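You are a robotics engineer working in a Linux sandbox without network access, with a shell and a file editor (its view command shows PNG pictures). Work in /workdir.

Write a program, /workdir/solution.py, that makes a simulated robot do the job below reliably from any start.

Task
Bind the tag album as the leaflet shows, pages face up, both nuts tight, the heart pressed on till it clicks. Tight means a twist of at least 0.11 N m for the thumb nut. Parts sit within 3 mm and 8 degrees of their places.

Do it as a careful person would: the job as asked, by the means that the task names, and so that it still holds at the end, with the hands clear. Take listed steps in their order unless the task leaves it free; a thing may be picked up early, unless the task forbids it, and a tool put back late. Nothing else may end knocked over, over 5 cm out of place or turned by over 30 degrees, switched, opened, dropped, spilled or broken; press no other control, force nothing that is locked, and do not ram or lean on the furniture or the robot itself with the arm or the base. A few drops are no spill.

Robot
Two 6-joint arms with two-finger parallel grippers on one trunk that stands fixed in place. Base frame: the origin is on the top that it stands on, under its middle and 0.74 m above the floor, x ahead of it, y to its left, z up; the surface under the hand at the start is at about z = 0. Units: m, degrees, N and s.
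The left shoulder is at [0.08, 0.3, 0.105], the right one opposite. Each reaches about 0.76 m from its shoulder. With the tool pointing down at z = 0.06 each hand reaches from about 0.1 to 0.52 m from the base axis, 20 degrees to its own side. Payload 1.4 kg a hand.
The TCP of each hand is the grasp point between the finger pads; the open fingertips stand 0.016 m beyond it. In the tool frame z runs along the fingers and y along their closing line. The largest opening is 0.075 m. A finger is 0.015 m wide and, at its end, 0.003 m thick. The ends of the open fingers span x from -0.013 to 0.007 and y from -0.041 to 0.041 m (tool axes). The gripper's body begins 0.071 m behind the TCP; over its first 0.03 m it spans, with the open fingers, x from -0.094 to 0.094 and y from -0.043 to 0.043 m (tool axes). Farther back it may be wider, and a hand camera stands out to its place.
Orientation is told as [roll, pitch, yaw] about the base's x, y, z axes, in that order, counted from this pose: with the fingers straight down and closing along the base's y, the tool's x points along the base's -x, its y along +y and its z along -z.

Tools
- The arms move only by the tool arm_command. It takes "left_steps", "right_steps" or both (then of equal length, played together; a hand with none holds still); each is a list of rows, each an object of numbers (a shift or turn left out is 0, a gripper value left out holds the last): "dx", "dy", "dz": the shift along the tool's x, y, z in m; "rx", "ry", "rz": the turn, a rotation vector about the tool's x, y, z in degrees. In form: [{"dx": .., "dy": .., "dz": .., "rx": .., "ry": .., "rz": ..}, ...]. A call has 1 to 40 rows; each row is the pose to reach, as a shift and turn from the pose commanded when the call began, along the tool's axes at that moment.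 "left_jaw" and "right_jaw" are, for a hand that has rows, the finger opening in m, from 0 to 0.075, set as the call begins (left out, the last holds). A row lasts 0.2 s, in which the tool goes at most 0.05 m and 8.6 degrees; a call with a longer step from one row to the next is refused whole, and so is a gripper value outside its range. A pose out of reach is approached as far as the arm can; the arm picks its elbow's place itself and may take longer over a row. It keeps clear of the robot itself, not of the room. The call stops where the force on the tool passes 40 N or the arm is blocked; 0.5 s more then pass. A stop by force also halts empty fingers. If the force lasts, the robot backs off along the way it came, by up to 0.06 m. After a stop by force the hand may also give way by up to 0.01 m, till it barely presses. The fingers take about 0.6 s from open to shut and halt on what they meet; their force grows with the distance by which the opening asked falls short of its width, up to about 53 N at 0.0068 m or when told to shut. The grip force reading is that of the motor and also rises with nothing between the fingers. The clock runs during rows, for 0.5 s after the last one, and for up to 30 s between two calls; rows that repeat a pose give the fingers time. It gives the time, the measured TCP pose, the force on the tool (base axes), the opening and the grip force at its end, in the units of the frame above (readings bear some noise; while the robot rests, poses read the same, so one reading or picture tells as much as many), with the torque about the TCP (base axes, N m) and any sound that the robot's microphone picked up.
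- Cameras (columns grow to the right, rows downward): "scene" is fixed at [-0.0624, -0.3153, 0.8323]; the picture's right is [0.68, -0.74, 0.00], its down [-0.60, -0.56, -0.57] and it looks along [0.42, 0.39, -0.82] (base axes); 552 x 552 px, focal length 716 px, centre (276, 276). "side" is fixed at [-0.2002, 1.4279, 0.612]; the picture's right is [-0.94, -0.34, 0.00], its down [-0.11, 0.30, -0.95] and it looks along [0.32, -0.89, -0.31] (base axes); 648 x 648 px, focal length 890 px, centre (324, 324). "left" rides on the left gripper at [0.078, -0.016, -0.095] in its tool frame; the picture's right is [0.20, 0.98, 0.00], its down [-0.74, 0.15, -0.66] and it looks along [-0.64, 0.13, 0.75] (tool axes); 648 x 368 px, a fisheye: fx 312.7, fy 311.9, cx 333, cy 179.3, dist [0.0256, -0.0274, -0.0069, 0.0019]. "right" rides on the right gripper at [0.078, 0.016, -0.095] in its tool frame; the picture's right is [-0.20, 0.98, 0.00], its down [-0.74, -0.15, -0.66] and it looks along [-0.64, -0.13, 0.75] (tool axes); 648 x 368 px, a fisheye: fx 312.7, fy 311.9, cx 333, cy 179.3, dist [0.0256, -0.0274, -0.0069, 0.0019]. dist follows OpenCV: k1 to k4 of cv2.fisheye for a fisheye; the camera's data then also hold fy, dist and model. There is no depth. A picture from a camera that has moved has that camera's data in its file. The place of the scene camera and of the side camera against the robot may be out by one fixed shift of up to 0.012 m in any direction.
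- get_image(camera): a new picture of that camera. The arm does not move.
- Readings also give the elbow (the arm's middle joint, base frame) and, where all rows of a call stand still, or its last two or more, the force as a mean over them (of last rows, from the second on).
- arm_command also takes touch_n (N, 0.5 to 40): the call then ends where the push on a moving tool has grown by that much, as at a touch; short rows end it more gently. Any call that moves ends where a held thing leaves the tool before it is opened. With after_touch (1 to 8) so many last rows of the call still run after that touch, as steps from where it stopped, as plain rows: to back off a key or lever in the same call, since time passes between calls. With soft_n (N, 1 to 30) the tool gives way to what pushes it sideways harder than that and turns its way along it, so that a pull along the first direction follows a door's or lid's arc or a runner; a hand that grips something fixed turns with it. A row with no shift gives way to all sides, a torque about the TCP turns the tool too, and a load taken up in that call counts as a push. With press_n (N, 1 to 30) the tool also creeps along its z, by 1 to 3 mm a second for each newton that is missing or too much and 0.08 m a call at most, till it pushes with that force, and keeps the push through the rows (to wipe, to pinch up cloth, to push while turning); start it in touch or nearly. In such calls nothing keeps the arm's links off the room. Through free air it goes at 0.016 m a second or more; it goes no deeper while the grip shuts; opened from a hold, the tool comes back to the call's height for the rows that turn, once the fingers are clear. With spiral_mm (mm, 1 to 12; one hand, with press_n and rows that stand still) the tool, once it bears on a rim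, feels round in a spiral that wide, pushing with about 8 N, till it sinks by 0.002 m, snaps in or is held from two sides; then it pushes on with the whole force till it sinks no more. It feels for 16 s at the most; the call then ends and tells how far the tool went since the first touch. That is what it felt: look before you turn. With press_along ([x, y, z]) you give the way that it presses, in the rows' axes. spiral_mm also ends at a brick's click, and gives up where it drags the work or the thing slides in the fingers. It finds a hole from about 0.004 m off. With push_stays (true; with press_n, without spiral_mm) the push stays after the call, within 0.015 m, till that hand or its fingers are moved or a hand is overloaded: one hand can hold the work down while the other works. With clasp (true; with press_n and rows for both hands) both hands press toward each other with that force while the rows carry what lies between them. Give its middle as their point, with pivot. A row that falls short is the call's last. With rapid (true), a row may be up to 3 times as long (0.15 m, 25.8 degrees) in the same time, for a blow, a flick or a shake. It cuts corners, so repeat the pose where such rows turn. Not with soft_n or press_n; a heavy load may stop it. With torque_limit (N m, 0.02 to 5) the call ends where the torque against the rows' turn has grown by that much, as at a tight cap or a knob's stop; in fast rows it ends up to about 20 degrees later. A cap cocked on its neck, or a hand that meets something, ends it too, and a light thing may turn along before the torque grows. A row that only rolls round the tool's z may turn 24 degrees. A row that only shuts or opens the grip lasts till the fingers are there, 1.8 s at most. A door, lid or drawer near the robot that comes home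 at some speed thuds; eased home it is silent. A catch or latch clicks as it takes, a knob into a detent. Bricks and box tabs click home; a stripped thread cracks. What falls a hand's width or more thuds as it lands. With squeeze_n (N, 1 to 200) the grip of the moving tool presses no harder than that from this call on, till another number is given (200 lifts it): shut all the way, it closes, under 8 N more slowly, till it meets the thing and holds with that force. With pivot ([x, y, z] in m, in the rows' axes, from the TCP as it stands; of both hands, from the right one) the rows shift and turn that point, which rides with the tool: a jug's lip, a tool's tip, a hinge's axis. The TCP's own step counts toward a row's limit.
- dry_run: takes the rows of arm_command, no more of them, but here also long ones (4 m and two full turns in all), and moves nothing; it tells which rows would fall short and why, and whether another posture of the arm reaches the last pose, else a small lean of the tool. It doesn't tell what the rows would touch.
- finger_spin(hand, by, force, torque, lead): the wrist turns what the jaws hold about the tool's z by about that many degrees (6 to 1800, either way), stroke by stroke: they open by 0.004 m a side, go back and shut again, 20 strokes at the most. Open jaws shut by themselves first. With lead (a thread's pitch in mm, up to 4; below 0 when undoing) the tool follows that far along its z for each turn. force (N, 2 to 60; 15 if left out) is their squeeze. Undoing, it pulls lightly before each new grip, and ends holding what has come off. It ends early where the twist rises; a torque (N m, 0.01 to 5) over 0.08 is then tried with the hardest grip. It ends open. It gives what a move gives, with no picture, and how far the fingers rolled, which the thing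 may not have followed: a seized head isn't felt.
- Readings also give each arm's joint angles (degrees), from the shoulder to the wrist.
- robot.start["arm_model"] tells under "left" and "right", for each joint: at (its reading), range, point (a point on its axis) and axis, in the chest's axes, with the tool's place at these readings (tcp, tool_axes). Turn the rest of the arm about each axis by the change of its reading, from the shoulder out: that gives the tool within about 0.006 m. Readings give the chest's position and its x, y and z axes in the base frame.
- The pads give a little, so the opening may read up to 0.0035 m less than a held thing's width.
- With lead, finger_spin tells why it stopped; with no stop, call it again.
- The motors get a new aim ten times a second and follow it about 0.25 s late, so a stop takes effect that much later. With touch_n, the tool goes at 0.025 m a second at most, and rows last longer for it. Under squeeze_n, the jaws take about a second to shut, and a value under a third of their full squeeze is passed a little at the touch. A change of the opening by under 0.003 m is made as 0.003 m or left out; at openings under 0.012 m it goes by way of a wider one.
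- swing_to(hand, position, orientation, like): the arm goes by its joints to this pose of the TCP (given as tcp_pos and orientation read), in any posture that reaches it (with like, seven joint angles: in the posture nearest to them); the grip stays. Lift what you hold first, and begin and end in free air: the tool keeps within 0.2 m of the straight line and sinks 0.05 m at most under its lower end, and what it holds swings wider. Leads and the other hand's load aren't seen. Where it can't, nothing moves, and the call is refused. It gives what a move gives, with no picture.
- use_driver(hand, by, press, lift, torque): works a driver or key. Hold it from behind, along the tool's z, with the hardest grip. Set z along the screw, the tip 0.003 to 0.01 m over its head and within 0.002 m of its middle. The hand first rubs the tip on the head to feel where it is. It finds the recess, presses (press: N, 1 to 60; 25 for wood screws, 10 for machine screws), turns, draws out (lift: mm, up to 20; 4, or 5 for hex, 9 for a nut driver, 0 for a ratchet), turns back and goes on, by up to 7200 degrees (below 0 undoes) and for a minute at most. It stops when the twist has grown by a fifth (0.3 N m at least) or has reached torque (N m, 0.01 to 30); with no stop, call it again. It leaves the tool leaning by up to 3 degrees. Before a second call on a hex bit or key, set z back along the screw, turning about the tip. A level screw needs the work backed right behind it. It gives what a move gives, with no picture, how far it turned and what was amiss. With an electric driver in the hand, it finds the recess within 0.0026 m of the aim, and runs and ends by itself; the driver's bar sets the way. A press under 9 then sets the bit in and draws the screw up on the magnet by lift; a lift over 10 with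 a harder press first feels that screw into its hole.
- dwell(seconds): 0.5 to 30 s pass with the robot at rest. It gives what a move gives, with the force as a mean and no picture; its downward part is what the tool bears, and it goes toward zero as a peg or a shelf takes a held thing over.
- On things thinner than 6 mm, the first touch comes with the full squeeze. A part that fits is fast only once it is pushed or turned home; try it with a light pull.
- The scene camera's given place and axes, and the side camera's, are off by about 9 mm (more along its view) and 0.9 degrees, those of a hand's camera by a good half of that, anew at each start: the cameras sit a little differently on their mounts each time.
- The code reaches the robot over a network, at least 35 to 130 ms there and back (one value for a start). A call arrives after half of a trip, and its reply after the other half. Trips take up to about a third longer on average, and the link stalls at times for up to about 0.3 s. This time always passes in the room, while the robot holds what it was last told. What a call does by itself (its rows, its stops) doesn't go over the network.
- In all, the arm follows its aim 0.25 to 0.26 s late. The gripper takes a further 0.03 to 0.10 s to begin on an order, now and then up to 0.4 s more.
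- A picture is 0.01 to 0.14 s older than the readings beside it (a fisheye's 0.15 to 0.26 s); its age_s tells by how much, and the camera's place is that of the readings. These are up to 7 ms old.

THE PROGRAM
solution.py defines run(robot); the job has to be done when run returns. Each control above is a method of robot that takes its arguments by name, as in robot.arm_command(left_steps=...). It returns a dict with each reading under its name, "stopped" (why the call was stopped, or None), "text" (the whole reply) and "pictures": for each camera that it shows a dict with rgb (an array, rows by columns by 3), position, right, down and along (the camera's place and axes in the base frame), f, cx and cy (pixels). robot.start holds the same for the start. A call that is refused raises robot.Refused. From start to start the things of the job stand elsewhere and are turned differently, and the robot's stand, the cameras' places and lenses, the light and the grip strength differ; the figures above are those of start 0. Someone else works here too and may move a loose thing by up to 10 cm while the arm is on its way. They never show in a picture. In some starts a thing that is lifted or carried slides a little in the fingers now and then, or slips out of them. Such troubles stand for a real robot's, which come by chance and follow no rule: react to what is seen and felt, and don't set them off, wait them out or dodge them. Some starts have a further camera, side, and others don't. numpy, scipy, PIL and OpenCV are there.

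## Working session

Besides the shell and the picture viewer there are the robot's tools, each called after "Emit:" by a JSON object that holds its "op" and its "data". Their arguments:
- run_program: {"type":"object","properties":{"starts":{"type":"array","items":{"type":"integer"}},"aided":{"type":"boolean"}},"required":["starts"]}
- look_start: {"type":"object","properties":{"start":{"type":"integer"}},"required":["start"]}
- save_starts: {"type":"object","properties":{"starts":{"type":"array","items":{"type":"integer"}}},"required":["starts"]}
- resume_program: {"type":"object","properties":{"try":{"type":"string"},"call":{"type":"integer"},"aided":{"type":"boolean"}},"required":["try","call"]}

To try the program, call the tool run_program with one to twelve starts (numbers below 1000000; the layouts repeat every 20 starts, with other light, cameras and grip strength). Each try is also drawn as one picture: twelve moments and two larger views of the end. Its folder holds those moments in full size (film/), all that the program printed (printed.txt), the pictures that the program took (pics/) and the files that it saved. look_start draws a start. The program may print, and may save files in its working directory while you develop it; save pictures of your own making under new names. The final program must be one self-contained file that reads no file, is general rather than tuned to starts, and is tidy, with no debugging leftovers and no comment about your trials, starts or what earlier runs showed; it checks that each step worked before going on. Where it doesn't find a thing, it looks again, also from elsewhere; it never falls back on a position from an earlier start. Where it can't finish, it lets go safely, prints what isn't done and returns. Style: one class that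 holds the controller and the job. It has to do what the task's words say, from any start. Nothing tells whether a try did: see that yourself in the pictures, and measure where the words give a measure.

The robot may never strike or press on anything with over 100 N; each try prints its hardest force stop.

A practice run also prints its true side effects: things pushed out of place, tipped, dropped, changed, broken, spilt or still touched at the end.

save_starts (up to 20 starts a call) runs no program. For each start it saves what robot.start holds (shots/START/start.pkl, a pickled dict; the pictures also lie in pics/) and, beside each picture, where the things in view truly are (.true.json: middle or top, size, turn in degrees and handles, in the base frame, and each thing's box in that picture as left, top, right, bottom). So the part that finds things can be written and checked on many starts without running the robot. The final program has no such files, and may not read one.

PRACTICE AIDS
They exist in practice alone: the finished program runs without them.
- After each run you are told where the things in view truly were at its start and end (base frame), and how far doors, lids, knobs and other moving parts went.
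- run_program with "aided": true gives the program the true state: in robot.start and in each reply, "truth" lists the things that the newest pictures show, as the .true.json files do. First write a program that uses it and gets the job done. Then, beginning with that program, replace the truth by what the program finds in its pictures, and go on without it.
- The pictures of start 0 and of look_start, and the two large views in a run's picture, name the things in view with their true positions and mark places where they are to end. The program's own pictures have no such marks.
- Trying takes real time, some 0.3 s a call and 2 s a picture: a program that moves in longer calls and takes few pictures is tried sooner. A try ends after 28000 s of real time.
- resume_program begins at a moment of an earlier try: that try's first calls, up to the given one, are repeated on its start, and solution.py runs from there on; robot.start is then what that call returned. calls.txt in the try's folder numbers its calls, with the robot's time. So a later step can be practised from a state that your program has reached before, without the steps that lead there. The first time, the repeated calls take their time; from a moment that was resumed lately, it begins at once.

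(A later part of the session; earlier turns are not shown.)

```bash
cd /workdir; cat src/c_vision.py
```

```text
# -------------------------------------------------------------------- vision

HIDDEN = 1  # face number of what the robot covers in a picture
CAMERA_SIGMA = sigma(12, 12, 3, 3)

# Three ridges of a finger at eight depths: x, and y outward from the pad.
FINGER_DEPTHS = np.array([16, 14, 6, -4, -12, -30, -48, -58.])
FINGER_RIDGES = np.array([
    [[5.5, 5.8, 5.5, 5.3, 5.7, 5.5, 5.2, 4.3], [2.1, 2.8, 4.5, 6.3, 7.6, 15.4, 23.2, 25.7]],
    [[4.6, 3.8, 3.9, 4.1, 4.9, 6.7, 8, 9], [0, 0, 0, .2, .9, 2, 3.6, 4]],
    [[-1.4, -6.9, -14.1, -23.3, -31, -45.4, -52.4, -56], [0, 0, 0, .4, 1, 1.7, 1, 0]]])


def fingers(opening):
    """Points in the tool's frame, indexed by finger, ridge and depth."""
    return np.array([[np.c_[x, side * (opening / 2 + y), FINGER_DEPTHS] for x, y in FINGER_RIDGES]
                     for side in (-1, 1)])


def make_view(picture):
    """A picture with its colours balanced, its lens, and its camera's pose as read (base frame)."""
    image = picture['rgb'].astype(np.float32)
    soft = cv2.GaussianBlur(image, (0, 0), 2)
    light = soft.mean(2)
    colourful = np.ptp(soft, axis=2) / (light + 1)
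    bright = light >= np.median(light)
    neutral = bright & (colourful <= np.median(colourful[bright]))
    image *= (GREY / np.maximum(np.median(soft[neutral], 0), 1)).astype(np.float32)

    soft = cv2.GaussianBlur(image, (0, 0), 1.2)
    dark = ((soft.max(2) < 85) & (np.ptp(soft, axis=2) < np.minimum(28, 6 + .4 * soft.max(2)))).astype(np.uint8)
    dark = cv2.morphologyEx(dark, cv2.MORPH_CLOSE, np.ones((5, 5)))
    dark = cv2.morphologyEx(dark, cv2.MORPH_OPEN, np.ones((3, 3)))
    _, labels, stats, _ = cv2.connectedComponentsWithStats(dark)
    dark = (stats[labels, cv2.CC_STAT_AREA] > 1500) & (labels > 0)

    pose = np.eye(4)
    pose[:3, :3] = Rotation.from_matrix(np.c_[picture['right'], picture['down'], picture['along']]).as_matrix()
    pose[:3, 3] = np.array(picture['position']) * 1000
    return Record(image=cv2.GaussianBlur(image, (0, 0), .7), size=light.shape, dark=dark, pose=pose,
                  focal=np.array([picture['f'], picture.get('fy', picture['f'])]),
                  centre=np.array([picture['cx'], picture['cy']]), fisheye=picture.get('dist'))


def overhead(x, y, length, width, step):
    """A view from far above on a patch of the board, with step mm to a pixel."""
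    size = (int(width / step) | 1, int(length / step) | 1)
    return Record(size=size, hidden=np.zeros(size, bool), focal=np.full(2, 1e6 / step), fisheye=None,
                  centre=np.array(size[::-1]) // 2, pose=frame(x, y, 1e6, roll=180))


def bulge(view, angle):
    square = np.minimum(angle, 1.3) ** 2
    return 1 + square * np.polyval(view.fisheye[::-1], square)


def project(view, points):
    """Pixels of points given in the camera's frame."""
    if view.fisheye is None:
        scale = 1 / np.maximum(points[:, 2], 10)
    else:
        radius = np.hypot(points[:, 0], points[:, 1]) + 1e-9
        angle = np.arctan2(radius, points[:, 2])
        scale = angle * bulge(view, angle) / radius
    return view.centre + view.focal * points[:, :2] * scale[:, None]


def ground(view, pixels, height):
    """Where the rays of these pixels meet a level plane."""
    flat = (pixels - view.centre) / view.focal
    depth = np.ones(len(flat))
    if view.fisheye is not None:
        angle = radius = norm(flat, axis=1) + 1e-9
        for _ in range(8):
            angle = radius / bulge(view, angle)
        depth = radius / np.tan(angle)
    rays = np.c_[flat, depth] @ view.pose[:3, :3].T
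    return view.pose[:3, 3] + rays * ((height - view.pose[2, 3]) / rays[:, 2:])


def fill(canvas, pixels, value):
    corners = np.round(np.clip(pixels, -4000, 4000) * 16).astype(np.int32)
    cv2.fillPoly(canvas, [corners], int(value), cv2.LINE_8, 4)


def draw(view, things, traced=(), shift=np.eye(4)):
    """Draws the things, lowest first, as a map of numbered faces.

    The traced things are drawn shifted, and their edges are listed as rows:
    the place before the shift, the direction, the face and a weight.
    """
    faces = np.zeros(view.size, np.int32)
    colours, owners, heights, shiny, edges = [DESK, DARK], [None, None], [-11, 0], [False, False], [np.zeros((0, 8))]
    blocks = [(thing, block) for thing in things for block in thing.shape]
    for thing, block in sorted(blocks, key=lambda b: b[0].pose[2, 3] + b[1].high):
        trace = any(thing is other for other in traced)
        seen = inv(view.pose) @ (shift @ thing.pose if trace else thing.pose)

        def paint(pixels, colour):
            fill(faces, pixels, len(colours))
            colours.append(colour)
            owners.append(thing)
            shiny.append(block.shiny)
            heights.append(apply(thing.pose, lift(block.outline, block.high))[:, 2].max())
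            return len(colours) - 1

        def note(start, end, face, weight):
            if trace:
                edges.append(np.c_[apply(thing.pose, (start + end) / 2), (end - start) @ thing.pose[:3, :3].T,
                                   np.full(len(start), face), np.ones(len(start)) * weight])

        top, foot = lift(block.outline, block.high), lift(block.outline, block.low)
        top_pixels, foot_pixels = project(view, apply(seen, top)), project(view, apply(seen, foot))
        after = np.roll(np.arange(len(top)), -1)
        facing = np.cross(inv(seen)[:3, 3] - top, top[after] - top)[:, 2] > 0
        for first in np.flatnonzero(facing & ~np.roll(facing, 1)):
            run = (first + np.arange(np.argmin(np.roll(facing, -first)) + 1)) % len(top)
            side = paint(np.vstack([top_pixels[run], foot_pixels[run[::-1]]]), block.colour * block.shade)
            note(foot[run[:-1]], foot[run[1:]], side, .3 * block.weight)
            note(foot[run[[0]]], top[run[[0]]], side, block.weight)
            note(foot[run[[-1]]], top[run[[-1]]], side, block.weight)
        note(top, top[after], paint(top_pixels, block.colour), block.weight * np.where(facing, .6, 1))
        for outline, colour in block.marks:
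            mark = lift(outline, block.high)
            note(mark, np.roll(mark, -1, 0), paint(project(view, apply(seen, mark)), colour), 1)
    faces[view.hidden] = HIDDEN
    return Record(faces=faces, colours=np.array(colours, float), owners=owners,
                  heights=np.array(heights), shiny=np.array(shiny), edges=np.vstack(edges))


def pick(table, pixels, outside):
    column, row = np.round(pixels).astype(int).T
    inside = (column >= 2) & (column < table.shape[1] - 2) & (row >= 2) & (row < table.shape[0] - 2)
    return np.where(inside, table[row * inside, column * inside], outside)


def normals(view, points, directions):
    """Unit normals, in the picture, of short edges in the camera's frame, and the edges' lengths."""
    span = project(view, points + directions / 2) - project(view, points - directions / 2)
    length = norm(span, axis=1) + 1e-9
    return span[:, ::-1] * [1, -1] / length[:, None], length


def seek_edges(image, pixels, normal, change, reach):
    """Seeks each expected change of colour along its normal. Gives the pixels and their certainty.

    Where gloss or shadow upsets the brightness, the change of tint alone may tell the edge.
    """
    steps = np.arange(-reach - 1, reach + 1.01, .5)
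    profile = 0
    for aside in (-1.2, 0, 1.2):
        start = pixels + aside * normal[:, ::-1] * [-1, 1]
        where = (start[:, None] + steps[:, None] * normal[:, None]).astype(np.float32)
        profile += cv2.remap(image, where, None, cv2.INTER_CUBIC, borderMode=cv2.BORDER_REPLICATE) / 3
    steps, each, found = steps[2:-2], np.arange(len(pixels)), []
    tint = change - change.mean(1, keepdims=True)
    for sought, noise, trust in ((change, 4, 1), (.4 * tint, 1.2, .85 * (norm(tint, axis=1) > 50))):
        size = norm(sought, axis=1) + 1e-9
        slope = np.einsum('nsc,nc->ns', profile[:, 2:] - profile[:, :-2], sought / size[:, None])
        middle = slope[:, 1:-1]
        peaks = (middle >= slope[:, 2:]) & (middle > slope[:, :-2])
        score = peaks * np.minimum(middle, .3 * size[:, None]) * np.exp(-.75 * (steps / reach) ** 2)
        best = score.argmax(1)
        before, peak, after = (slope[each, best + k] for k in range(3))
        offset = steps[best] + np.clip(.25 * (before - after) / np.minimum(before - 2 * peak + after, -1e-6), -1, 1)
        clear = np.clip((peak / noise - 1) / 5, 0, 1) * np.clip(peak / (.15 * size), 0, 1)
        found.append((offset, trust * (score.max(1) > 0) * clear))
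    offset, certainty = np.where(found[0][1] >= found[1][1], *found)
    return pixels + offset[:, None] * normal, certainty


def solve(view, seen, points, pixels, normal, weight, spread, scale, step, rounds=4):
    """The step of the points' frame, seen from the camera, that brings them onto their edges."""
    for _ in range(rounds):
        moved = apply(twist(step), points)
        before = apply(seen, moved)
        shown = project(view, before)
        miss = ((shown - pixels) * normal).sum(1)
        pull = np.stack([((project(view, before + .01 * axis) - shown) * normal).sum(1) * 100
                         for axis in seen[:3, :3].T], 1)
        slope = np.c_[pull, np.cross(moved - step[:3], pull)]
        trust = weight ** 2 / (1 + (miss / scale) ** 2) / scale ** 2
        change = -np.linalg.solve(slope.T @ (slope * trust[:, None]) + np.diag(spread ** -2),
                                  slope.T @ (trust * miss) + step / spread ** 2)
        step = untwist(nudge(twist(step), change))
    return step, miss


def fit(view, things, traced, pivot, spread, reaches):
    """Shifts the traced things, as one, onto their edges in the picture.

    Gives the shift and, for each of them, how much of its edges agrees and how much is visible.
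    """
    step = np.zeros(6)
    for reach in reaches:
        shift = pivot @ twist(step) @ inv(pivot)
        drawing = draw(view, things, traced, shift)
        points, directions, face, weight = np.split(drawing.edges, [3, 6, 7], 1)
        seen = inv(view.pose) @ shift
        pixels = project(view, apply(seen, points))
        normal, length = normals(view, apply(seen, points), directions @ seen[:3, :3].T)
        far_a, a, b, far_b = (pick(drawing.faces, pixels + k * normal, HIDDEN) for k in (-2.8, -1.6, 1.6, 2.8))
        change = drawing.colours[b] - drawing.colours[a]
        weight = weight[:, 0] * np.sqrt(np.minimum(length / 4, 1)) * np.where((a == far_a) & (b == far_b), 1, .4)
        use = ((a == face[:, 0]) != (b == face[:, 0])) & (norm(change, axis=1) > 25) & (weight > 0)
        use &= (np.c_[far_a, a, b, far_b] != HIDDEN).all(1)
        if use.sum() < 6:
            return np.eye(4), np.zeros(len(traced)), np.zeros(len(traced))
        found, certainty = seek_edges(view.image, pixels[use], normal[use], change[use], reach)
        step, miss = solve(view, inv(view.pose) @ pivot, apply(inv(pivot), points[use]), found, normal[use],
                           weight[use] * certainty, spread, reach / 4, step)
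    owned = np.array([[drawing.owners[int(number)] is thing for number in face[use, 0]] for thing in traced])
    agree = weight[use] * certainty * (abs(miss) < 1)
    mirrored = drawing.shiny[a[use]] & drawing.shiny[b[use]]  # a reflection may wipe out edges within bright metal
    return pivot @ twist(step) @ inv(pivot), owned @ agree, owned @ np.where(mirrored, agree, weight[use])


def hue_miss(view, things, thing):
    """How far the picture's colours, brightness aside, are from those of a thing in its place."""
    drawing = draw(view, things)
    mine = np.array([owner is thing for owner in drawing.owners])[drawing.faces]
    seen, meant = (colours / (colours.sum(1, keepdims=True) + 20)
                   for colours in (view.image[mine], drawing.colours[drawing.faces[mine]]))
    return np.median(norm(seen - meant, axis=1)) if mine.any() else 1.


def contrasts(image, blur):
    """Brightness and two colour differences, for matching patches."""
    red, green, blue = cv2.split(cv2.GaussianBlur(image.astype(np.float32), (0, 0), blur))
    return np.dstack([(red + green + blue) / 3, red - green, red - blue])


def fit_patches(view, things, reach=40, half=15):
    """A rough shift of all things onto the picture, from matching patches of their drawing."""
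    drawing = draw(view, things)
    expected = contrasts(drawing.colours[drawing.faces], 1.3)
    image = np.pad(contrasts(view.image, 1), ((reach, reach), (reach, reach), (0, 0)), mode='edge')
    free = cv2.erode((~view.hidden).astype(np.uint8), np.ones((2 * half + 5,) * 2), borderValue=0)
    corners = free * sum(cv2.cornerMinEigenVal(layer, 2 * half - 7) for layer in cv2.split(expected))
    pairs = []
    while len(pairs) < 50 and corners.max() > 5:
        _, _, _, (x, y) = cv2.minMaxLoc(corners)
        cv2.circle(corners, (x, y), 18, 0, -1)
        scores = cv2.matchTemplate(image[y - half:y + half + 2 * reach + 1, x - half:x + half + 2 * reach + 1],
                                   expected[y - half:y + half + 1, x - half:x + half + 1], cv2.TM_CCOEFF_NORMED)
        _, score, _, (u, v) = cv2.minMaxLoc(scores)
        if score > .55:
            pairs.append((x, y, x + u - reach, y + v - reach))
    if len(pairs) < 4:
        return np.eye(4)
    drawn, found = np.split(np.array(pairs, float), 2, 1)
    points = apply(inv(view.pose), ground(view, drawn, SEAT + 2))

    def match(chosen, weight, scale, step):
        twice = np.repeat(chosen, 2)
        return solve(view, np.eye(4), points[twice], found[twice], np.tile(np.eye(2), (len(chosen), 1)),
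                     np.full(len(twice), weight), CAMERA_SIGMA, scale, step)[0]

    def support(step):
        return (1 / (16 + norm(project(view, apply(twist(step), points)) - found, axis=1) ** 2)).sum()

    random = np.random.default_rng(0)
    guesses = [match(random.choice(len(points), 3, replace=False), 30., 60, np.zeros(6)) for _ in range(30)]
    return view.pose @ twist(match(np.arange(len(points)), 1., 2.5, max(guesses, key=support))) @ inv(view.pose)


def spot(view, shape, rest, headings, others, area, count=5):
    """The likeliest poses of a shape that lies, like rest, anywhere in an overhead area."""
    height = rest[2, 3] + shape[-1].high - 2
    grid = np.indices(area.size)[::-1].reshape(2, -1).T
    pixels = project(view, apply(inv(view.pose), ground(area, grid, height)))
    covered = cv2.dilate((draw(view, others).faces > 0).astype(np.uint8), np.ones((3, 3)))
    free = pick(covered, pixels, 1).reshape(area.size) == 0
    if not free.any():
        return []
    image = cv2.remap(view.image, pixels.astype(np.float32).reshape(*area.size, 2), None, cv2.INTER_LINEAR)
    image[~free] = np.median(image[free], 0)
    image = contrasts(image, 1)
    image += np.random.default_rng(0).normal(0, 6, image.shape).astype(np.float32)  # blank places match nothing
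    best, turned = np.full(area.size, -1, np.float32), np.zeros(area.size)
    for yaw in headings:
        pose = frame(yaw=yaw) @ rest
        extent = 2 * np.max([abs(apply(pose, lift(b.outline, b.high))).max(0) for b in shape], 0) + 14
        drawing = draw(overhead(0, 0, *extent[:2], 1e6 / area.focal[0]), [Record(shape=shape, pose=pose)])
        drawing.colours[0] = GREY
        pattern = contrasts(drawing.colours[drawing.faces], 1)
        margin = [(side // 2, side // 2) for side in pattern.shape]
        score = cv2.matchTemplate(np.pad(image, margin[:2] + [(0, 0)], mode='edge'), pattern, cv2.TM_CCOEFF_NORMED)
        turned[score > best] = yaw
        best = np.maximum(best, score)
    poses = []
    while len(poses) < count and best.max() > .3:
        _, _, _, (u, v) = cv2.minMaxLoc(best)
        cv2.circle(best, (u, v), 6, -1, -1)
        poses.append(frame(*ground(area, np.array([[u, v]]), 0)[0, :2], 0, turned[v, u]) @ rest)
    return poses


def draw_fingers(view, ridges):
    """A map of what the fingers cover, from their ridges in the camera's frame."""
    shadow = np.zeros(view.size, np.uint8)
    for finger, k in product(ridges, range(len(FINGER_DEPTHS) - 1)):
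        hull = cv2.convexHull(project(view, finger[:, k:k + 2].reshape(-1, 3)).astype(np.float32))
        fill(shadow, hull[:, 0], 1)
    return shadow


def hide_hand(view, mount, opening):
    """Marks as hidden the fingers, and whatever is dark below their roots or at the rim of the lens."""
    ridges = apply(inv(mount), fingers(opening))
    row, column = np.indices(view.size)
    body = row > project(view, ridges[:, 0, -2])[:, 1].min()
    rim = np.hypot(column - view.centre[0], row - view.centre[1]) > view.focal[0]
    view.hidden = cv2.dilate(draw_fingers(view, ridges) | (view.dark & (body | rim)), np.ones((7, 7))) > 0


def fit_fingers(view, mount, opening):
    """The camera's true pose on the tool, from the fingers' outline, and the share that agrees."""
    ridges = apply(inv(mount), fingers(opening))
    shares = np.linspace(.1, .9, 5)[:, None, None, None, None]
    along = np.diff(ridges, axis=2)
    tips = np.roll(ridges[:, :, :1], 1, 1) - ridges[:, :, :1]
    points = np.vstack([(ridges[:, :, :-1] + shares * along).reshape(-1, 3),
                        (ridges[:, :, :1] + shares[1::2] * tips).reshape(-1, 3)])
    directions = np.vstack([along.reshape(-1, 3)] * 5 + [tips.reshape(-1, 3)] * 2) / 5
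    outline = cv2.GaussianBlur(np.where(view.dark, 40, 170).astype(np.float32), (0, 0), 1.5)
    step, share = np.zeros(6), 0.
    for reach in (28, 20, 12, 6, 4, 2.5, 2):
        seen = twist(step)
        shadow = draw_fingers(view, apply(seen, ridges))
        pixels = project(view, apply(seen, points))
        normal, length = normals(view, apply(seen, points), directions @ seen[:3, :3].T)
        a, b = (pick(shadow, pixels + k * normal, 0) for k in (-1.3, 1.3))
        normal[b > a] *= -1
        use = (a != b) & (pixels[:, 1] < .8 * view.size[0])
        image = np.dstack([outline] * 3) if reach > 6 else view.image
        found, certainty = seek_edges(image, pixels[use], normal[use], np.full((use.sum(), 3), 130.), reach)
        step, miss = solve(view, np.eye(4), points[use], found, normal[use],
                           certainty * np.sqrt(np.minimum(length[use] / 16, .25)),
                           sigma(3, 7, .35, .35), reach / 4, step)
        share = np.mean(certainty * (abs(miss) < 1))
    return mount @ inv(twist(step)), share
```

```bash
cd /workdir; cat src/d_arm.py src/f_run.py
```

```text
# ---------------------------------------------------------------- kinematics

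JOINTS = [0, 1, 3, 4, 5, 6]  # the third of the seven readings is no joint

# How far the truth may lie from the readings: by offsets of the joints, of the
# tool and of the shoulder, and by the sag of four joints for each N m.
ERROR_SIGMA = np.r_[np.radians([2] * 6), sigma(4, 4, 1.2, 1.2), sigma(12, 8, 1.2, 2), [.01] * 4]


def make_chain(model, chest):
    axes = np.array(model['axis'])[JOINTS] @ chest[:3, :3].T
    tool = np.eye(4)
    tool[:3, :3] = Rotation.from_matrix(np.transpose(model['tool_axes'])).as_matrix()
    tool[:3, 3] = np.array(model['tcp']) * 1000
    return Record(axes=axes / norm(axes, axis=1)[:, None], tool=chest @ tool,
                  points=apply(chest, np.array(model['point'])[JOINTS] * 1000),
                  at=np.radians(model['at'])[JOINTS], limits=np.radians(model['range'])[JOINTS])


def forward(chain, joints):
    """The tool's pose in the base frame, how each joint moves it, and where the joints are."""
    pose, axes, points = np.eye(4), [], []
    for axis, point, angle in zip(chain.axes, chain.points, joints - chain.at):
        axes.append(pose[:3, :3] @ axis)
        points.append(apply(pose, point))
        turn = twist(np.r_[0, 0, 0, axis * angle])
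        turn[:3, 3] = point - turn[:3, :3] @ point
        pose = pose @ turn
    pose = pose @ chain.tool
    return pose, np.c_[np.cross(axes, pose[:3, 3] - points), axes].T, np.array(points)


def inverse(chain, pose):
    """The elbow-up joint angles for a pose in the base frame, or None. Limits are not checked."""
    joints = chain.at.copy()
    outward = pose[:3, 3] - chain.points[0]
    joints[0] = np.arctan2(outward[1], outward[0]) * chain.axes[0, 2]
    joints[5] += heading(pose @ inv(forward(chain, joints)[0])) * np.pi / 180 * np.sign(chain.axes[5, 2])
    for _ in range(25):
        reached, jacobian, _ = forward(chain, joints)
        miss = gap(reached, pose)
        if norm(miss[:3]) < .05 and norm(miss[3:]) < 1e-3:
            return (joints + np.pi) % (2 * np.pi) - np.pi
        change = np.linalg.lstsq(jacobian, miss, rcond=None)[0]
        joints += change / max(1, abs(change).max() / .4)
    return None


def leeway(chain, joints):
    """Degrees to the nearest limit of a joint. A nearly straight elbow counts as a limit."""
    if joints is None:
        return -180
    room = np.degrees(np.minimum(joints - chain.limits[:, 0], chain.limits[:, 1] - joints))
    return min(room.min(), np.degrees(joints[2]) - 15)


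def error_terms(chain, joints):
    """How each source of error listed in ERROR_SIGMA nudges the true tool from where it is read."""
    pose, jacobian, points = forward(chain, joints)
    masses = [((points[1] + points[2]) / 2, 1.2, 1), ((points[2] + points[3]) / 2, 1., 2),
              (points[4], .4, 3), (apply(pose, [0, 0, -120]), .9, 5)]
    loads = [sum(np.cross(place - points[k], [0, 0, -.00981 * mass]) @ jacobian[3:, k]
                 for place, mass, link in masses if link >= k) for k in range(1, 5)]
    shoulder = np.eye(6)
    shoulder[:3, 3:] = np.cross(np.eye(3), pose[:3, 3] - points[0]).T
    return np.c_[jacobian, np.kron(np.eye(2), pose[:3, :3]), shoulder, jacobian[:, 1:5] * loads]



def run(robot):
    AlbumBinder(robot).run()
```

```bash
cd /workdir; sed -n 1,420p src/e_job.py
```

```text
# ------------------------------------------------------------------- the job

TIP = 17.  # how far the fingertips stand beyond the TCP
TRAVEL_HEIGHT = 100.  # of the TCP in the base frame: fingers and load pass over the posts
OPEN_BY = 16.  # how much wider than a part the fingers open to take it
SQUEEZE = 15  # N
PRESS = 30  # N, at the most, on the heart
SHAKE = (.9, -.8, .7, -.6, .5, -.42, .34, -.26, .18, -.1, 0, 0, 0)  # degrees; lets the joints' friction go
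TRIES = 6  # for each step
FAR = (20, 14, 10, 6, 3, 2, 2)  # reaches of a fit, in pixels, for a part that may be well off
GUIDED = sigma(.5, 5, 6, .5)  # how a part may lie that the posts or the slot hold in place
THREADED = sigma(.15, 5, .5, .01)  # and a nut on its post
TIGHT = .16  # N m beyond what a free nut reads; 0.11 is asked for
JOINT_LAG = np.radians([.2, .35, .3, .3, .15, .1])  # by which friction holds moving joints back


def hand_points(opening):
    """Points on the fingers and on the front of the gripper and its camera, in the tool's frame."""
    ridges = fingers(opening) + [0, 0, TIP - FINGER_DEPTHS[0]]
    shares = np.linspace(0, 1, 5)[:, None, None, None, None]
    rings = ridges + shares * (np.roll(ridges, 1, 1) - ridges)
    skin = rings[..., :-1, :] + shares[..., None] * np.diff(rings, axis=3)
    body = list(product(np.linspace(-96, 110, 12), np.linspace(-46, 46, 5), [-70]))
    return np.vstack([skin.reshape(-1, 3), body])


def grips(headings, shifts, leans, depths, middle=0.):
    """Poses of the tool on a part, plainest first, with the fingertips at a depth over its foot."""
    poses = []
    for depth, lean, shift, yaw in sorted(product(depths, leans, shifts, headings),
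                                          key=lambda g: 20 * g[0] + abs(g[1]) + abs(g[2]) / 2):
        turned = frame(0, 0, 0, yaw, lean) @ DOWN
        tips = apply(turned, hand_points(0))
        pad = apply(turned, [0, 0, TIP - 3])
        poses.append(frame(middle - pad[0], shift - pad[1], depth - tips[:, 2].min()) @ turned)
    return poses


def paced(poses, stride):
    """Rows through these poses, eased in and out, at most a stride apart."""
    steps = [gap(a, b) for a, b in zip(poses, poses[1:])]
    marks = np.cumsum([0] + [max(norm(s[:3]) / stride, np.degrees(norm(s[3:])) / 7.5, 1e-3) for s in steps])
    count = int(np.ceil(marks[-1] * np.pi / 2))
    places = np.interp(marks[-1] * (1 - np.cos(np.arange(1, count) * np.pi / count)) / 2, marks, range(len(poses)))
    return [nudge(poses[int(place)], steps[int(place)] * (place % 1)) for place in places] + poses[-1:]


def shaken(pose, size):
    """Rows that rock the tool about its TCP, less and less."""
    axis = pose[:3, :3] @ [1, 1, 0] + [0, 0, 1.5]
    return [nudge(pose, np.r_[0, 0, 0, axis * np.radians(angle * size)]) for angle in SHAKE]


def misfit(part, goal):
    """How far the part's holes or its peg lie beside those of the goal, and how far above them."""
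    miss = apply(part.pose, part.marks) - apply(goal, part.marks)
    return norm(miss[:, :2], axis=1).max(), miss[abs(miss[:, 2]).argmax(), 2]


class Setback(Exception):
    """A step has not worked."""


class AlbumBinder:
    """Holds the robot, what is known of the kit, and the steps of the job."""

    def __init__(self, robot):
        self.robot = robot
        chest = frame(*np.array(robot.start['chest position']) * 1000)
        chest[:3, :3] = np.transpose(robot.start['chest axes'])
        self.arms = [Record(name=name, side=side, chain=make_chain(robot.start['arm_model'][name], chest),
                            mount=None, held=None, grip=None, parked=False,
                            sightings=[], errors=np.zeros(len(ERROR_SIGMA)))
                     for name, side in (('left', 1), ('right', -1))]
        self.take_readings(robot.start)
        for arm in self.arms:
            arm.aim = arm.read
        self.origin = None  # the board's pose in the base frame

        self.board = Record(shape=board_shape(), pose=np.eye(4))
        self.nest = Record(shape=nest_shape(), pose=NEST)
        self.fixed = [self.board, self.nest, Record(shape=fittings_shape(), pose=np.eye(4))]
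        self.back = Record(shape=sheet_shape(KRAFT, 3.5, tag_marks(PAGES['green'][1]), False), pose=NEST)
        self.posts = Record(shape=posts_shape(), pose=NEST)

        # For each kind of part: how it rests, how far its pose may be out, its grips, and places to lay it by.
        leans, turn = (0, -12, 12, -24, 24), range(-180, 180, 10)
        places = [frame(x, y) for x, y in product((45, 15, 75), (-85, 85, -115, 115))]
        strip = dict(name='spine strip', shape=strip_shape(), width=16, marks=POSTS * [0, 1, 0], rest=np.eye(4),
                     headings=range(-90, 90, 5), slide=sigma(1.5, 1.5, 3, 2), blur=0, spread=sigma(4, 2, 2, 5),
                     grips=grips((90, -90), (0, 14, -14), leans, [.7]),
                     stands=[seat @ frame(yaw=yaw) for seat, yaw in product(STRIP_SEATS, (0, 180))])
        sheet = dict(width=56, marks=POSTS, rest=np.eye(4), headings=turn, slide=sigma(1.5, 1.5, 3, 2), blur=0, spread=sigma(4, 2, 2, 5),
                     grips=grips((90, -90), (0, 20, -20, 38, -38), leans, (-2, .7)),
                     stands=[seat @ frame(yaw=yaw) for yaw, seat in product((0, 90, -90, 180), SHEET_SEATS)])
        nut = dict(name='thumb nut', shape=nut_shape(), width=20, marks=np.zeros((1, 3)), rest=np.eye(4),
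                   headings=[0], slide=sigma(.4, 1.5, 1, .01), blur=.8, spread=sigma(4, .4, 1, .01), grips=grips(range(-180, 180, 30), [0], (0, -12, -24), [3]),
                   stands=[place @ frame(yaw=yaw) for place, yaw in product(places, (0, 90, -90))])
        self.strips = [Record(pose=seat, **strip) for seat in STRIP_SEATS]
        self.sheets = [Record(name=name + ' page', shape=sheet_shape(colour, 3.5, tag_marks(tags)), pose=seat, **sheet)
                       for (name, (colour, tags)), seat in zip(PAGES.items(), SHEET_SEATS)]
        self.cover = Record(name='front cover', pose=SHEET_SEATS[-1], **sheet,
                            shape=sheet_shape(KRAFT, COVER_LABEL, [(put(box(5.7, 9.2), *SLOT), DARK)]))
        self.sheets.append(self.cover)
        self.nuts = [Record(pose=None, **nut) for _ in POSTS]
        self.heart = Record(name='heart', shape=heart_shape(), pose=None, width=28, rest=HEART_REST, headings=turn,
                            marks=np.array([[0, 3.5, -PEG], [0, -3.5, -PEG]]), slide=sigma(.6, 1.2, 3, 2), blur=1, spread=sigma(4, .5, 2, 12),
                            grips=grips((0, 180), [0], range(-39, 40, 13), [2], 5),
                            stands=[place @ frame(yaw=yaw) @ HEART_REST
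                                    for place, yaw in product(places, (0, 45, -45, 90, -90))])
        self.things = [*self.fixed, self.back, self.posts, *self.strips, *self.sheets, *self.nuts, self.heart]

    # ---- where the hands are

    def take_readings(self, reply):
        for arm in self.arms:
            roll, pitch, yaw = reply[arm.name + '_orientation']
            arm.read = frame(*np.array(reply[arm.name + '_tcp_pos']) * 1000, yaw, pitch, roll) @ DOWN
            arm.joints = np.radians(reply[arm.name + '_joint angles'])[JOINTS]
            arm.opening = reply[arm.name + '_gripper_width'] * 1000

    def learn(self, arm, tool):
        """Learns from a sighting of the tool how the arm's readings err."""
        terms, error = error_terms(arm.chain, arm.joints), gap(arm.read, self.origin @ tool)
        arm.sightings.append(Record(joints=arm.joints, terms=terms, error=error))
        noise = sigma(.7, .5, .15, .2)
        slopes = np.vstack([seen.terms / noise[:, None] for seen in arm.sightings])
        errors = np.concatenate([seen.error / noise for seen in arm.sightings])
        arm.errors = np.linalg.solve(slopes.T @ slopes + np.diag(ERROR_SIGMA ** -2), slopes.T @ errors)

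    def reading_error(self, arm, joints):
        """The learnt error, and near the last sighting also what that left unexplained."""
        error = error_terms(arm.chain, joints) @ arm.errors
        for last in arm.sightings[-1:]:
            nearness = np.exp(-norm(np.degrees(joints - last.joints) / 40) ** 2)
            error += nearness * (last.error - last.terms @ arm.errors)
        return error

    def tool(self, arm):
        """Where the tool truly is."""
        return inv(self.origin) @ nudge(arm.read, self.reading_error(arm, arm.joints))

    def as_read(self, arm, tool):
        """What the readings will be with the tool truly at this pose, or None if it is out of reach."""
        true = self.origin @ tool
        read = nudge(true, -self.reading_error(arm, arm.joints))
        for _ in range(2):
            joints = inverse(arm.chain, read)
            if joints is None:
                return None
            read = nudge(true, -self.reading_error(arm, joints))
        return read

    # ---- moving

    @staticmethod
    def rows(arm, poses):
        """The poses as steps from the aim. Turns go on past half a circle."""
        steps = [np.zeros(6)]
        for pose in poses:
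            step = untwist(inv(arm.aim) @ pose) * np.repeat([.001, 180 / np.pi], 3)
            if norm(step[3:] - steps[-1][3:]) > 180:
                step[3:] *= 1 - 360 / norm(step[3:])
            steps.append(step)
        return {arm.name + '_steps': [dict(zip(('dx', 'dy', 'dz', 'rx', 'ry', 'rz'), s.tolist())) for s in steps[1:]]}

    def command(self, arm, poses, opening=None, **options):
        """Runs through poses given as readings. Gives the last reply."""
        if opening is not None:
            options[arm.name + '_jaw'] = min(opening, 75) / 1000
        arm.parked = False
        for first in range(0, len(poses), 40):
            some = poses[first:first + 40]
            reply = self.robot.arm_command(**self.rows(arm, some), **options)
            self.take_readings(reply)
            if reply['stopped']:
                arm.aim = arm.read
                break
            arm.aim = some[-1]
        return reply

    def over(self, arm, read):
        """A pose at travel height over this one, leaning outward as far as reach demands."""
        pose = raised(read, max(0, TRAVEL_HEIGHT - read[2, 3]))
        outward = (read[:3, 3] - arm.chain.points[0]) * [1, 1, 0]
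        axis = np.cross(outward, [0, 0, 1]) / norm(outward)
        for lean in range(0, 40, 4):
            leaning = nudge(pose, np.r_[0, 0, 0, axis * np.radians(lean)])
            if leeway(arm.chain, inverse(arm.chain, leaning)) > 2:
                return leaning
        raise Setback('a place is out of reach')

    def route(self, arm, read):
        """Poses up from where the hand is, across by the joints, and down to a pose."""
        start, end = (inverse(arm.chain, self.over(arm, pose)) for pose in (arm.aim, read))
        across = [forward(arm.chain, joints)[0] for joints in np.linspace(start, end, 10)]
        return [arm.aim, *(raised(pose, max(0, TRAVEL_HEIGHT - pose[2, 3])) for pose in across), read]

    def settle(self, arm, poses, shake, opening=None, **options):
        """Runs through the poses and rocks to rest. The next move makes up for what it ends short."""
        reply = self.command(arm, poses + shaken(poses[-1], shake), opening, **options)
        if reply['stopped']:
            raise Setback(f"the {arm.name} arm was stopped: {reply['stopped']}")
        short = gap(arm.aim, arm.read)
        arm.aim = nudge(arm.aim, short * (1 if norm(short[:3]) > 2.5 else .5))

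    def travel(self, arm, read, opening=None):
        """Takes the tool over the kit to a pose given as a reading."""
        if read is None:
            raise Setback('a place is out of reach')
        self.settle(arm, paced(self.route(arm, read), 36), .8, opening)

    def approach(self, arm, tool, stride):
        read = self.as_read(arm, tool)
        if read is None:
            raise Setback('a place is out of reach')
        return paced([arm.aim, read], stride)

    def move(self, arm, tool, shake=1., stride=8):
        """Takes the tool straight to a true pose near by."""
        self.settle(arm, self.approach(arm, tool, stride), shake)

    def push(self, arm, force):
        """Presses straight down, ever harder, till it clicks or up to this force. Lets up, and tells if it clicked."""
        start = arm.aim
        for depth in np.arange(3, 6 + 2 * force, 3):
            reply = self.command(arm, shaken(raised(start, -depth), .4))
            clicked = 'snap' in reply['text'] or 'click' in reply['text']
            if clicked or reply['stopped'] or reply[arm.name + '_force'][2] > force:
                break
        print('PUSH', depth, reply[arm.name + '_force'], clicked)
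        self.command(arm, paced([arm.aim, start], 6))
        return clicked

    def park(self, arm):
        if not arm.parked:
            self.travel(arm, frame(270, 390 * arm.side, 165, 15 * arm.side, -12) @ DOWN)
            arm.parked = True

    def clear_for(self, arm):
        for other in self.arms:
            if other is not arm:
                self.park(other)

    # ---- seeing

    def known(self, *without):
        return [t for t in self.things if t.pose is not None and not any(t is other for other in without)]

    def picture(self, arm):
        """A view from the arm's camera. The first clear one also tells how the camera sits on the tool."""
        view = make_view(self.robot.get_image(camera=arm.name)['pictures'][arm.name])
        if arm.mount is None:
            mount, share = fit_fingers(view, inv(arm.read) @ view.pose, arm.opening)
            if share < .6:
                raise Setback(f'the {arm.name} camera does not show the fingers clearly')
            arm.mount = mount
        hide_hand(view, arm.mount, arm.opening)
        return view

    def locate(self, arm, view, near, unsure=None):
        """Corrects the view's pose by the things at rest, of which one may have been moved. Tells if it worked."""
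        def settle_on(pose):
            view.pose = pose
            if arm.held:
                arm.held.pose = pose @ inv(arm.mount) @ inv(arm.grip)

        resting, expected, fixed = self.known(arm.held, unsure), view.pose, len(self.fixed)
        for rough in (False, True) if near else (True,):
            settle_on(expected)
            if rough:
                settle_on(inv(fit_patches(view, resting)) @ expected)
            spread = CAMERA_SIGMA if rough else sigma(3, 3, .6, .6)
            shift, agree, visible = fit(view, self.known(), resting, view.pose, spread, (7, 4, 2.5, 2))
            trusted = np.arange(len(resting)) != fixed + np.argmax(visible[fixed:] - 1.8 * agree[fixed:])
            if (agree[trusted].sum() > max(17, .55 * visible[trusted].sum())
                    and agree[:fixed].sum() > .4 * visible[:fixed].sum() - 4):
                settle_on(inv(shift) @ view.pose)
                return True
        settle_on(expected)
        return False

    def look(self, arm, unsure=None):
        """A picture that tells where the tool is, and how a held part sits in it."""
        view = self.picture(arm)
        view.pose = self.tool(arm) @ arm.mount
        if arm.held and arm.opening < arm.held.width - 6:
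            raise Setback(f'the {arm.held.name} is not in the fingers')
        if not self.locate(arm, view, len(arm.sightings) > 1, unsure):
            raise Setback(f'the {arm.name} camera cannot make out the kit')
        self.learn(arm, view.pose @ inv(arm.mount))
        if arm.held:
            self.check_grip(arm, view)
        return view

    def check_grip(self, arm, view):
        """Sees whether the held part has slid. A small part's distance from the camera tells little."""
        part, expected = arm.held, arm.held.pose
        if not self.follow(view, part):
            raise Setback(f'the {part.name} has shifted in the fingers')
        slid, ray = gap(expected, part.pose), expected[:3, 3] - view.pose[:3, 3]
        if norm(np.cross(slid[:3], ray)) / norm(ray) + 12 * norm(slid[3:]) < part.blur:
            part.pose = expected
        arm.grip = inv(part.pose) @ view.pose @ inv(arm.mount)

    def refit(self, view, part, spread, reaches=(10, 6, 3, 2, 2)):
        """Corrects a part's pose by the picture. Gives the share of its edges that agree, if it is there."""
        shift, (agree,), (visible,) = fit(view, self.known(), [part], part.pose, spread, reaches)
        if agree < .55 * visible or visible < 8:
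            return 0
        part.pose = shift @ part.pose
        return agree / visible

    def follow(self, view, part):
        """Like refit, for a part that may have slid or tipped."""
        return self.refit(view, part, part.slide, (5, 3, 2, 2)) or self.refit(view, part, 3.3 * part.slide, FAR)

    def see(self, view, part):
        """Like refit, for a loose part. One that rests on the board or on a seat is taken to lie just so."""
        share = self.refit(view, part, part.spread)
        if not share or hue_miss(view, self.known(), part) > (.25 if part is self.heart else .15):
            return 0
        ground_plan = part.pose @ inv(part.rest)
        for level in (0, SEAT):
            if tilt(ground_plan) < 3 and abs(ground_plan[2, 3] - level) < 1.6:
                part.pose = frame(*ground_plan[:2, 3], level, heading(ground_plan)) @ part.rest
                self.refit(view, part, sigma(2, .02, .02, 2), (4, 2))
        return share

    def find_board(self):
        album = self.nest.shape + self.back.shape
        for (x, y, yaw), arm in product(((300, 250, -70), (260, 130, -40), (360, 330, -50)), self.arms):
            self.travel(arm, frame(x, y * arm.side, 150, yaw * arm.side, -6) @ DOWN, 75)
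            try:
                view = self.picture(arm)
            except Setback:
                continue
            camera = view.pose = arm.read @ arm.mount
            for pose in spot(view, album, frame(z=11), range(-40, 41, 8), [], overhead(350, 0, 600, 900, 2.5)):
                view.pose = NEST @ inv(pose) @ camera
                if self.locate(arm, view, False):
                    yaw = heading(camera @ inv(view.pose))
                    x, y, _ = camera[:3, 3] - apply(frame(yaw=yaw), view.pose[:3, 3])
                    self.origin = frame(x, y, 11, yaw)
                    self.learn(arm, view.pose @ inv(arm.mount))
                    return
            self.park(arm)
        raise Setback('the kit board is nowhere to be seen')

    def lookout(self, arm, x, y):
        """Takes the arm to where its camera has this place of the board well in view."""
        place = apply(self.origin, [x, y, 0])
        toward = place - arm.chain.points[0]
        yaw = np.degrees(np.arctan2(toward[1], toward[0]))
        radius = np.clip(norm(toward[:2]) - 30, 190, 370)
        stand = arm.chain.points[0] + apply(frame(yaw=yaw), [radius, 0, 0])
        self.clear_for(arm)
        self.travel(arm, self.over(arm, frame(max(stand[0], 200), stand[1], 135, yaw) @ DOWN), 75)
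        return self.look(arm)

    def search(self, view, part):
        """Seeks a part all over the board in this picture. Tells whether it was found."""
        area, found = overhead(0, 0, 380, 620, 1.5), []
        for pose in spot(view, part.shape, part.rest, part.headings, self.known(part, self.board), area):
            part.pose = pose
            found.append((self.see(view, part), part.pose))
        share, pose = max(found, key=lambda one: one[0], default=(0, None))
        part.pose = pose if share else None
        return share > 0

    def survey(self, parts):
        """Looks over the board, from one place after another, till all these parts are found."""
        for places in (((40, 90), (20, -40)), ((-70, 170), (110, 0), (-90, -20), (90, 210))):
            for arm, (x, y) in product(self.arms, places):
                if all(part.pose is not None for part in parts) and len(arm.sightings) > 1:
                    continue
                try:
                    view = self.lookout(arm, x, y * arm.side)
                except Setback:
                    continue
                for part in parts:
                    if part.pose is None:
                        self.search(view, part)
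        for part in parts:
            if part.pose is None:
                raise Setback(f'the {part.name} is nowhere to be seen')

    # ---- planning

    def terrain(self, part):
        """A function that tells how high the things, other than this part, stand at given points."""
        area = overhead(0, 0, 400, 660, 1)
        drawing = draw(area, self.known(part))
        heights = cv2.dilate(drawing.heights[drawing.faces], np.ones((3, 3)))

        def height(points):
            leaflet = (points[:, 0] - 160) * 1.4
            beside = np.where(abs(points[:, 1]) > 305, 95, -11)
            kit = pick(heights, project(area, apply(inv(area.pose), points)), -11)
            return np.max([kit, leaflet, beside], 0)
        return height

    def free_stands(self, part):
        """Those of its stands where nothing else is in the part's way."""
        height = self.terrain(part)
        low, high = part.shape[-1].outline.min(0), part.shape[0].outline.max(0)
        extent = np.maximum(-low, high) + 12
        patch = lift(np.array(list(product(*(np.arange(-half, half, 4) for half in extent)))), 0)
        return [stand for stand in part.stands
                if height(apply(stand, patch)).max() < (stand @ inv(part.rest))[2, 3] + .5]

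    def reaches(self, arm, tool, room):
        """Whether the arm has this many degrees to spare at a pose and just above it."""
        read = self.as_read(arm, tool)
        return read is not None and all(leeway(arm.chain, inverse(arm.chain, raised(read, up))) > room for up in (0, 25))

    def keeps_clear(self, arm, tool, opening):
        """Whether the way to a pose, and a little around it, keeps the robot clear of itself."""
        self.clear_for(arm)
```

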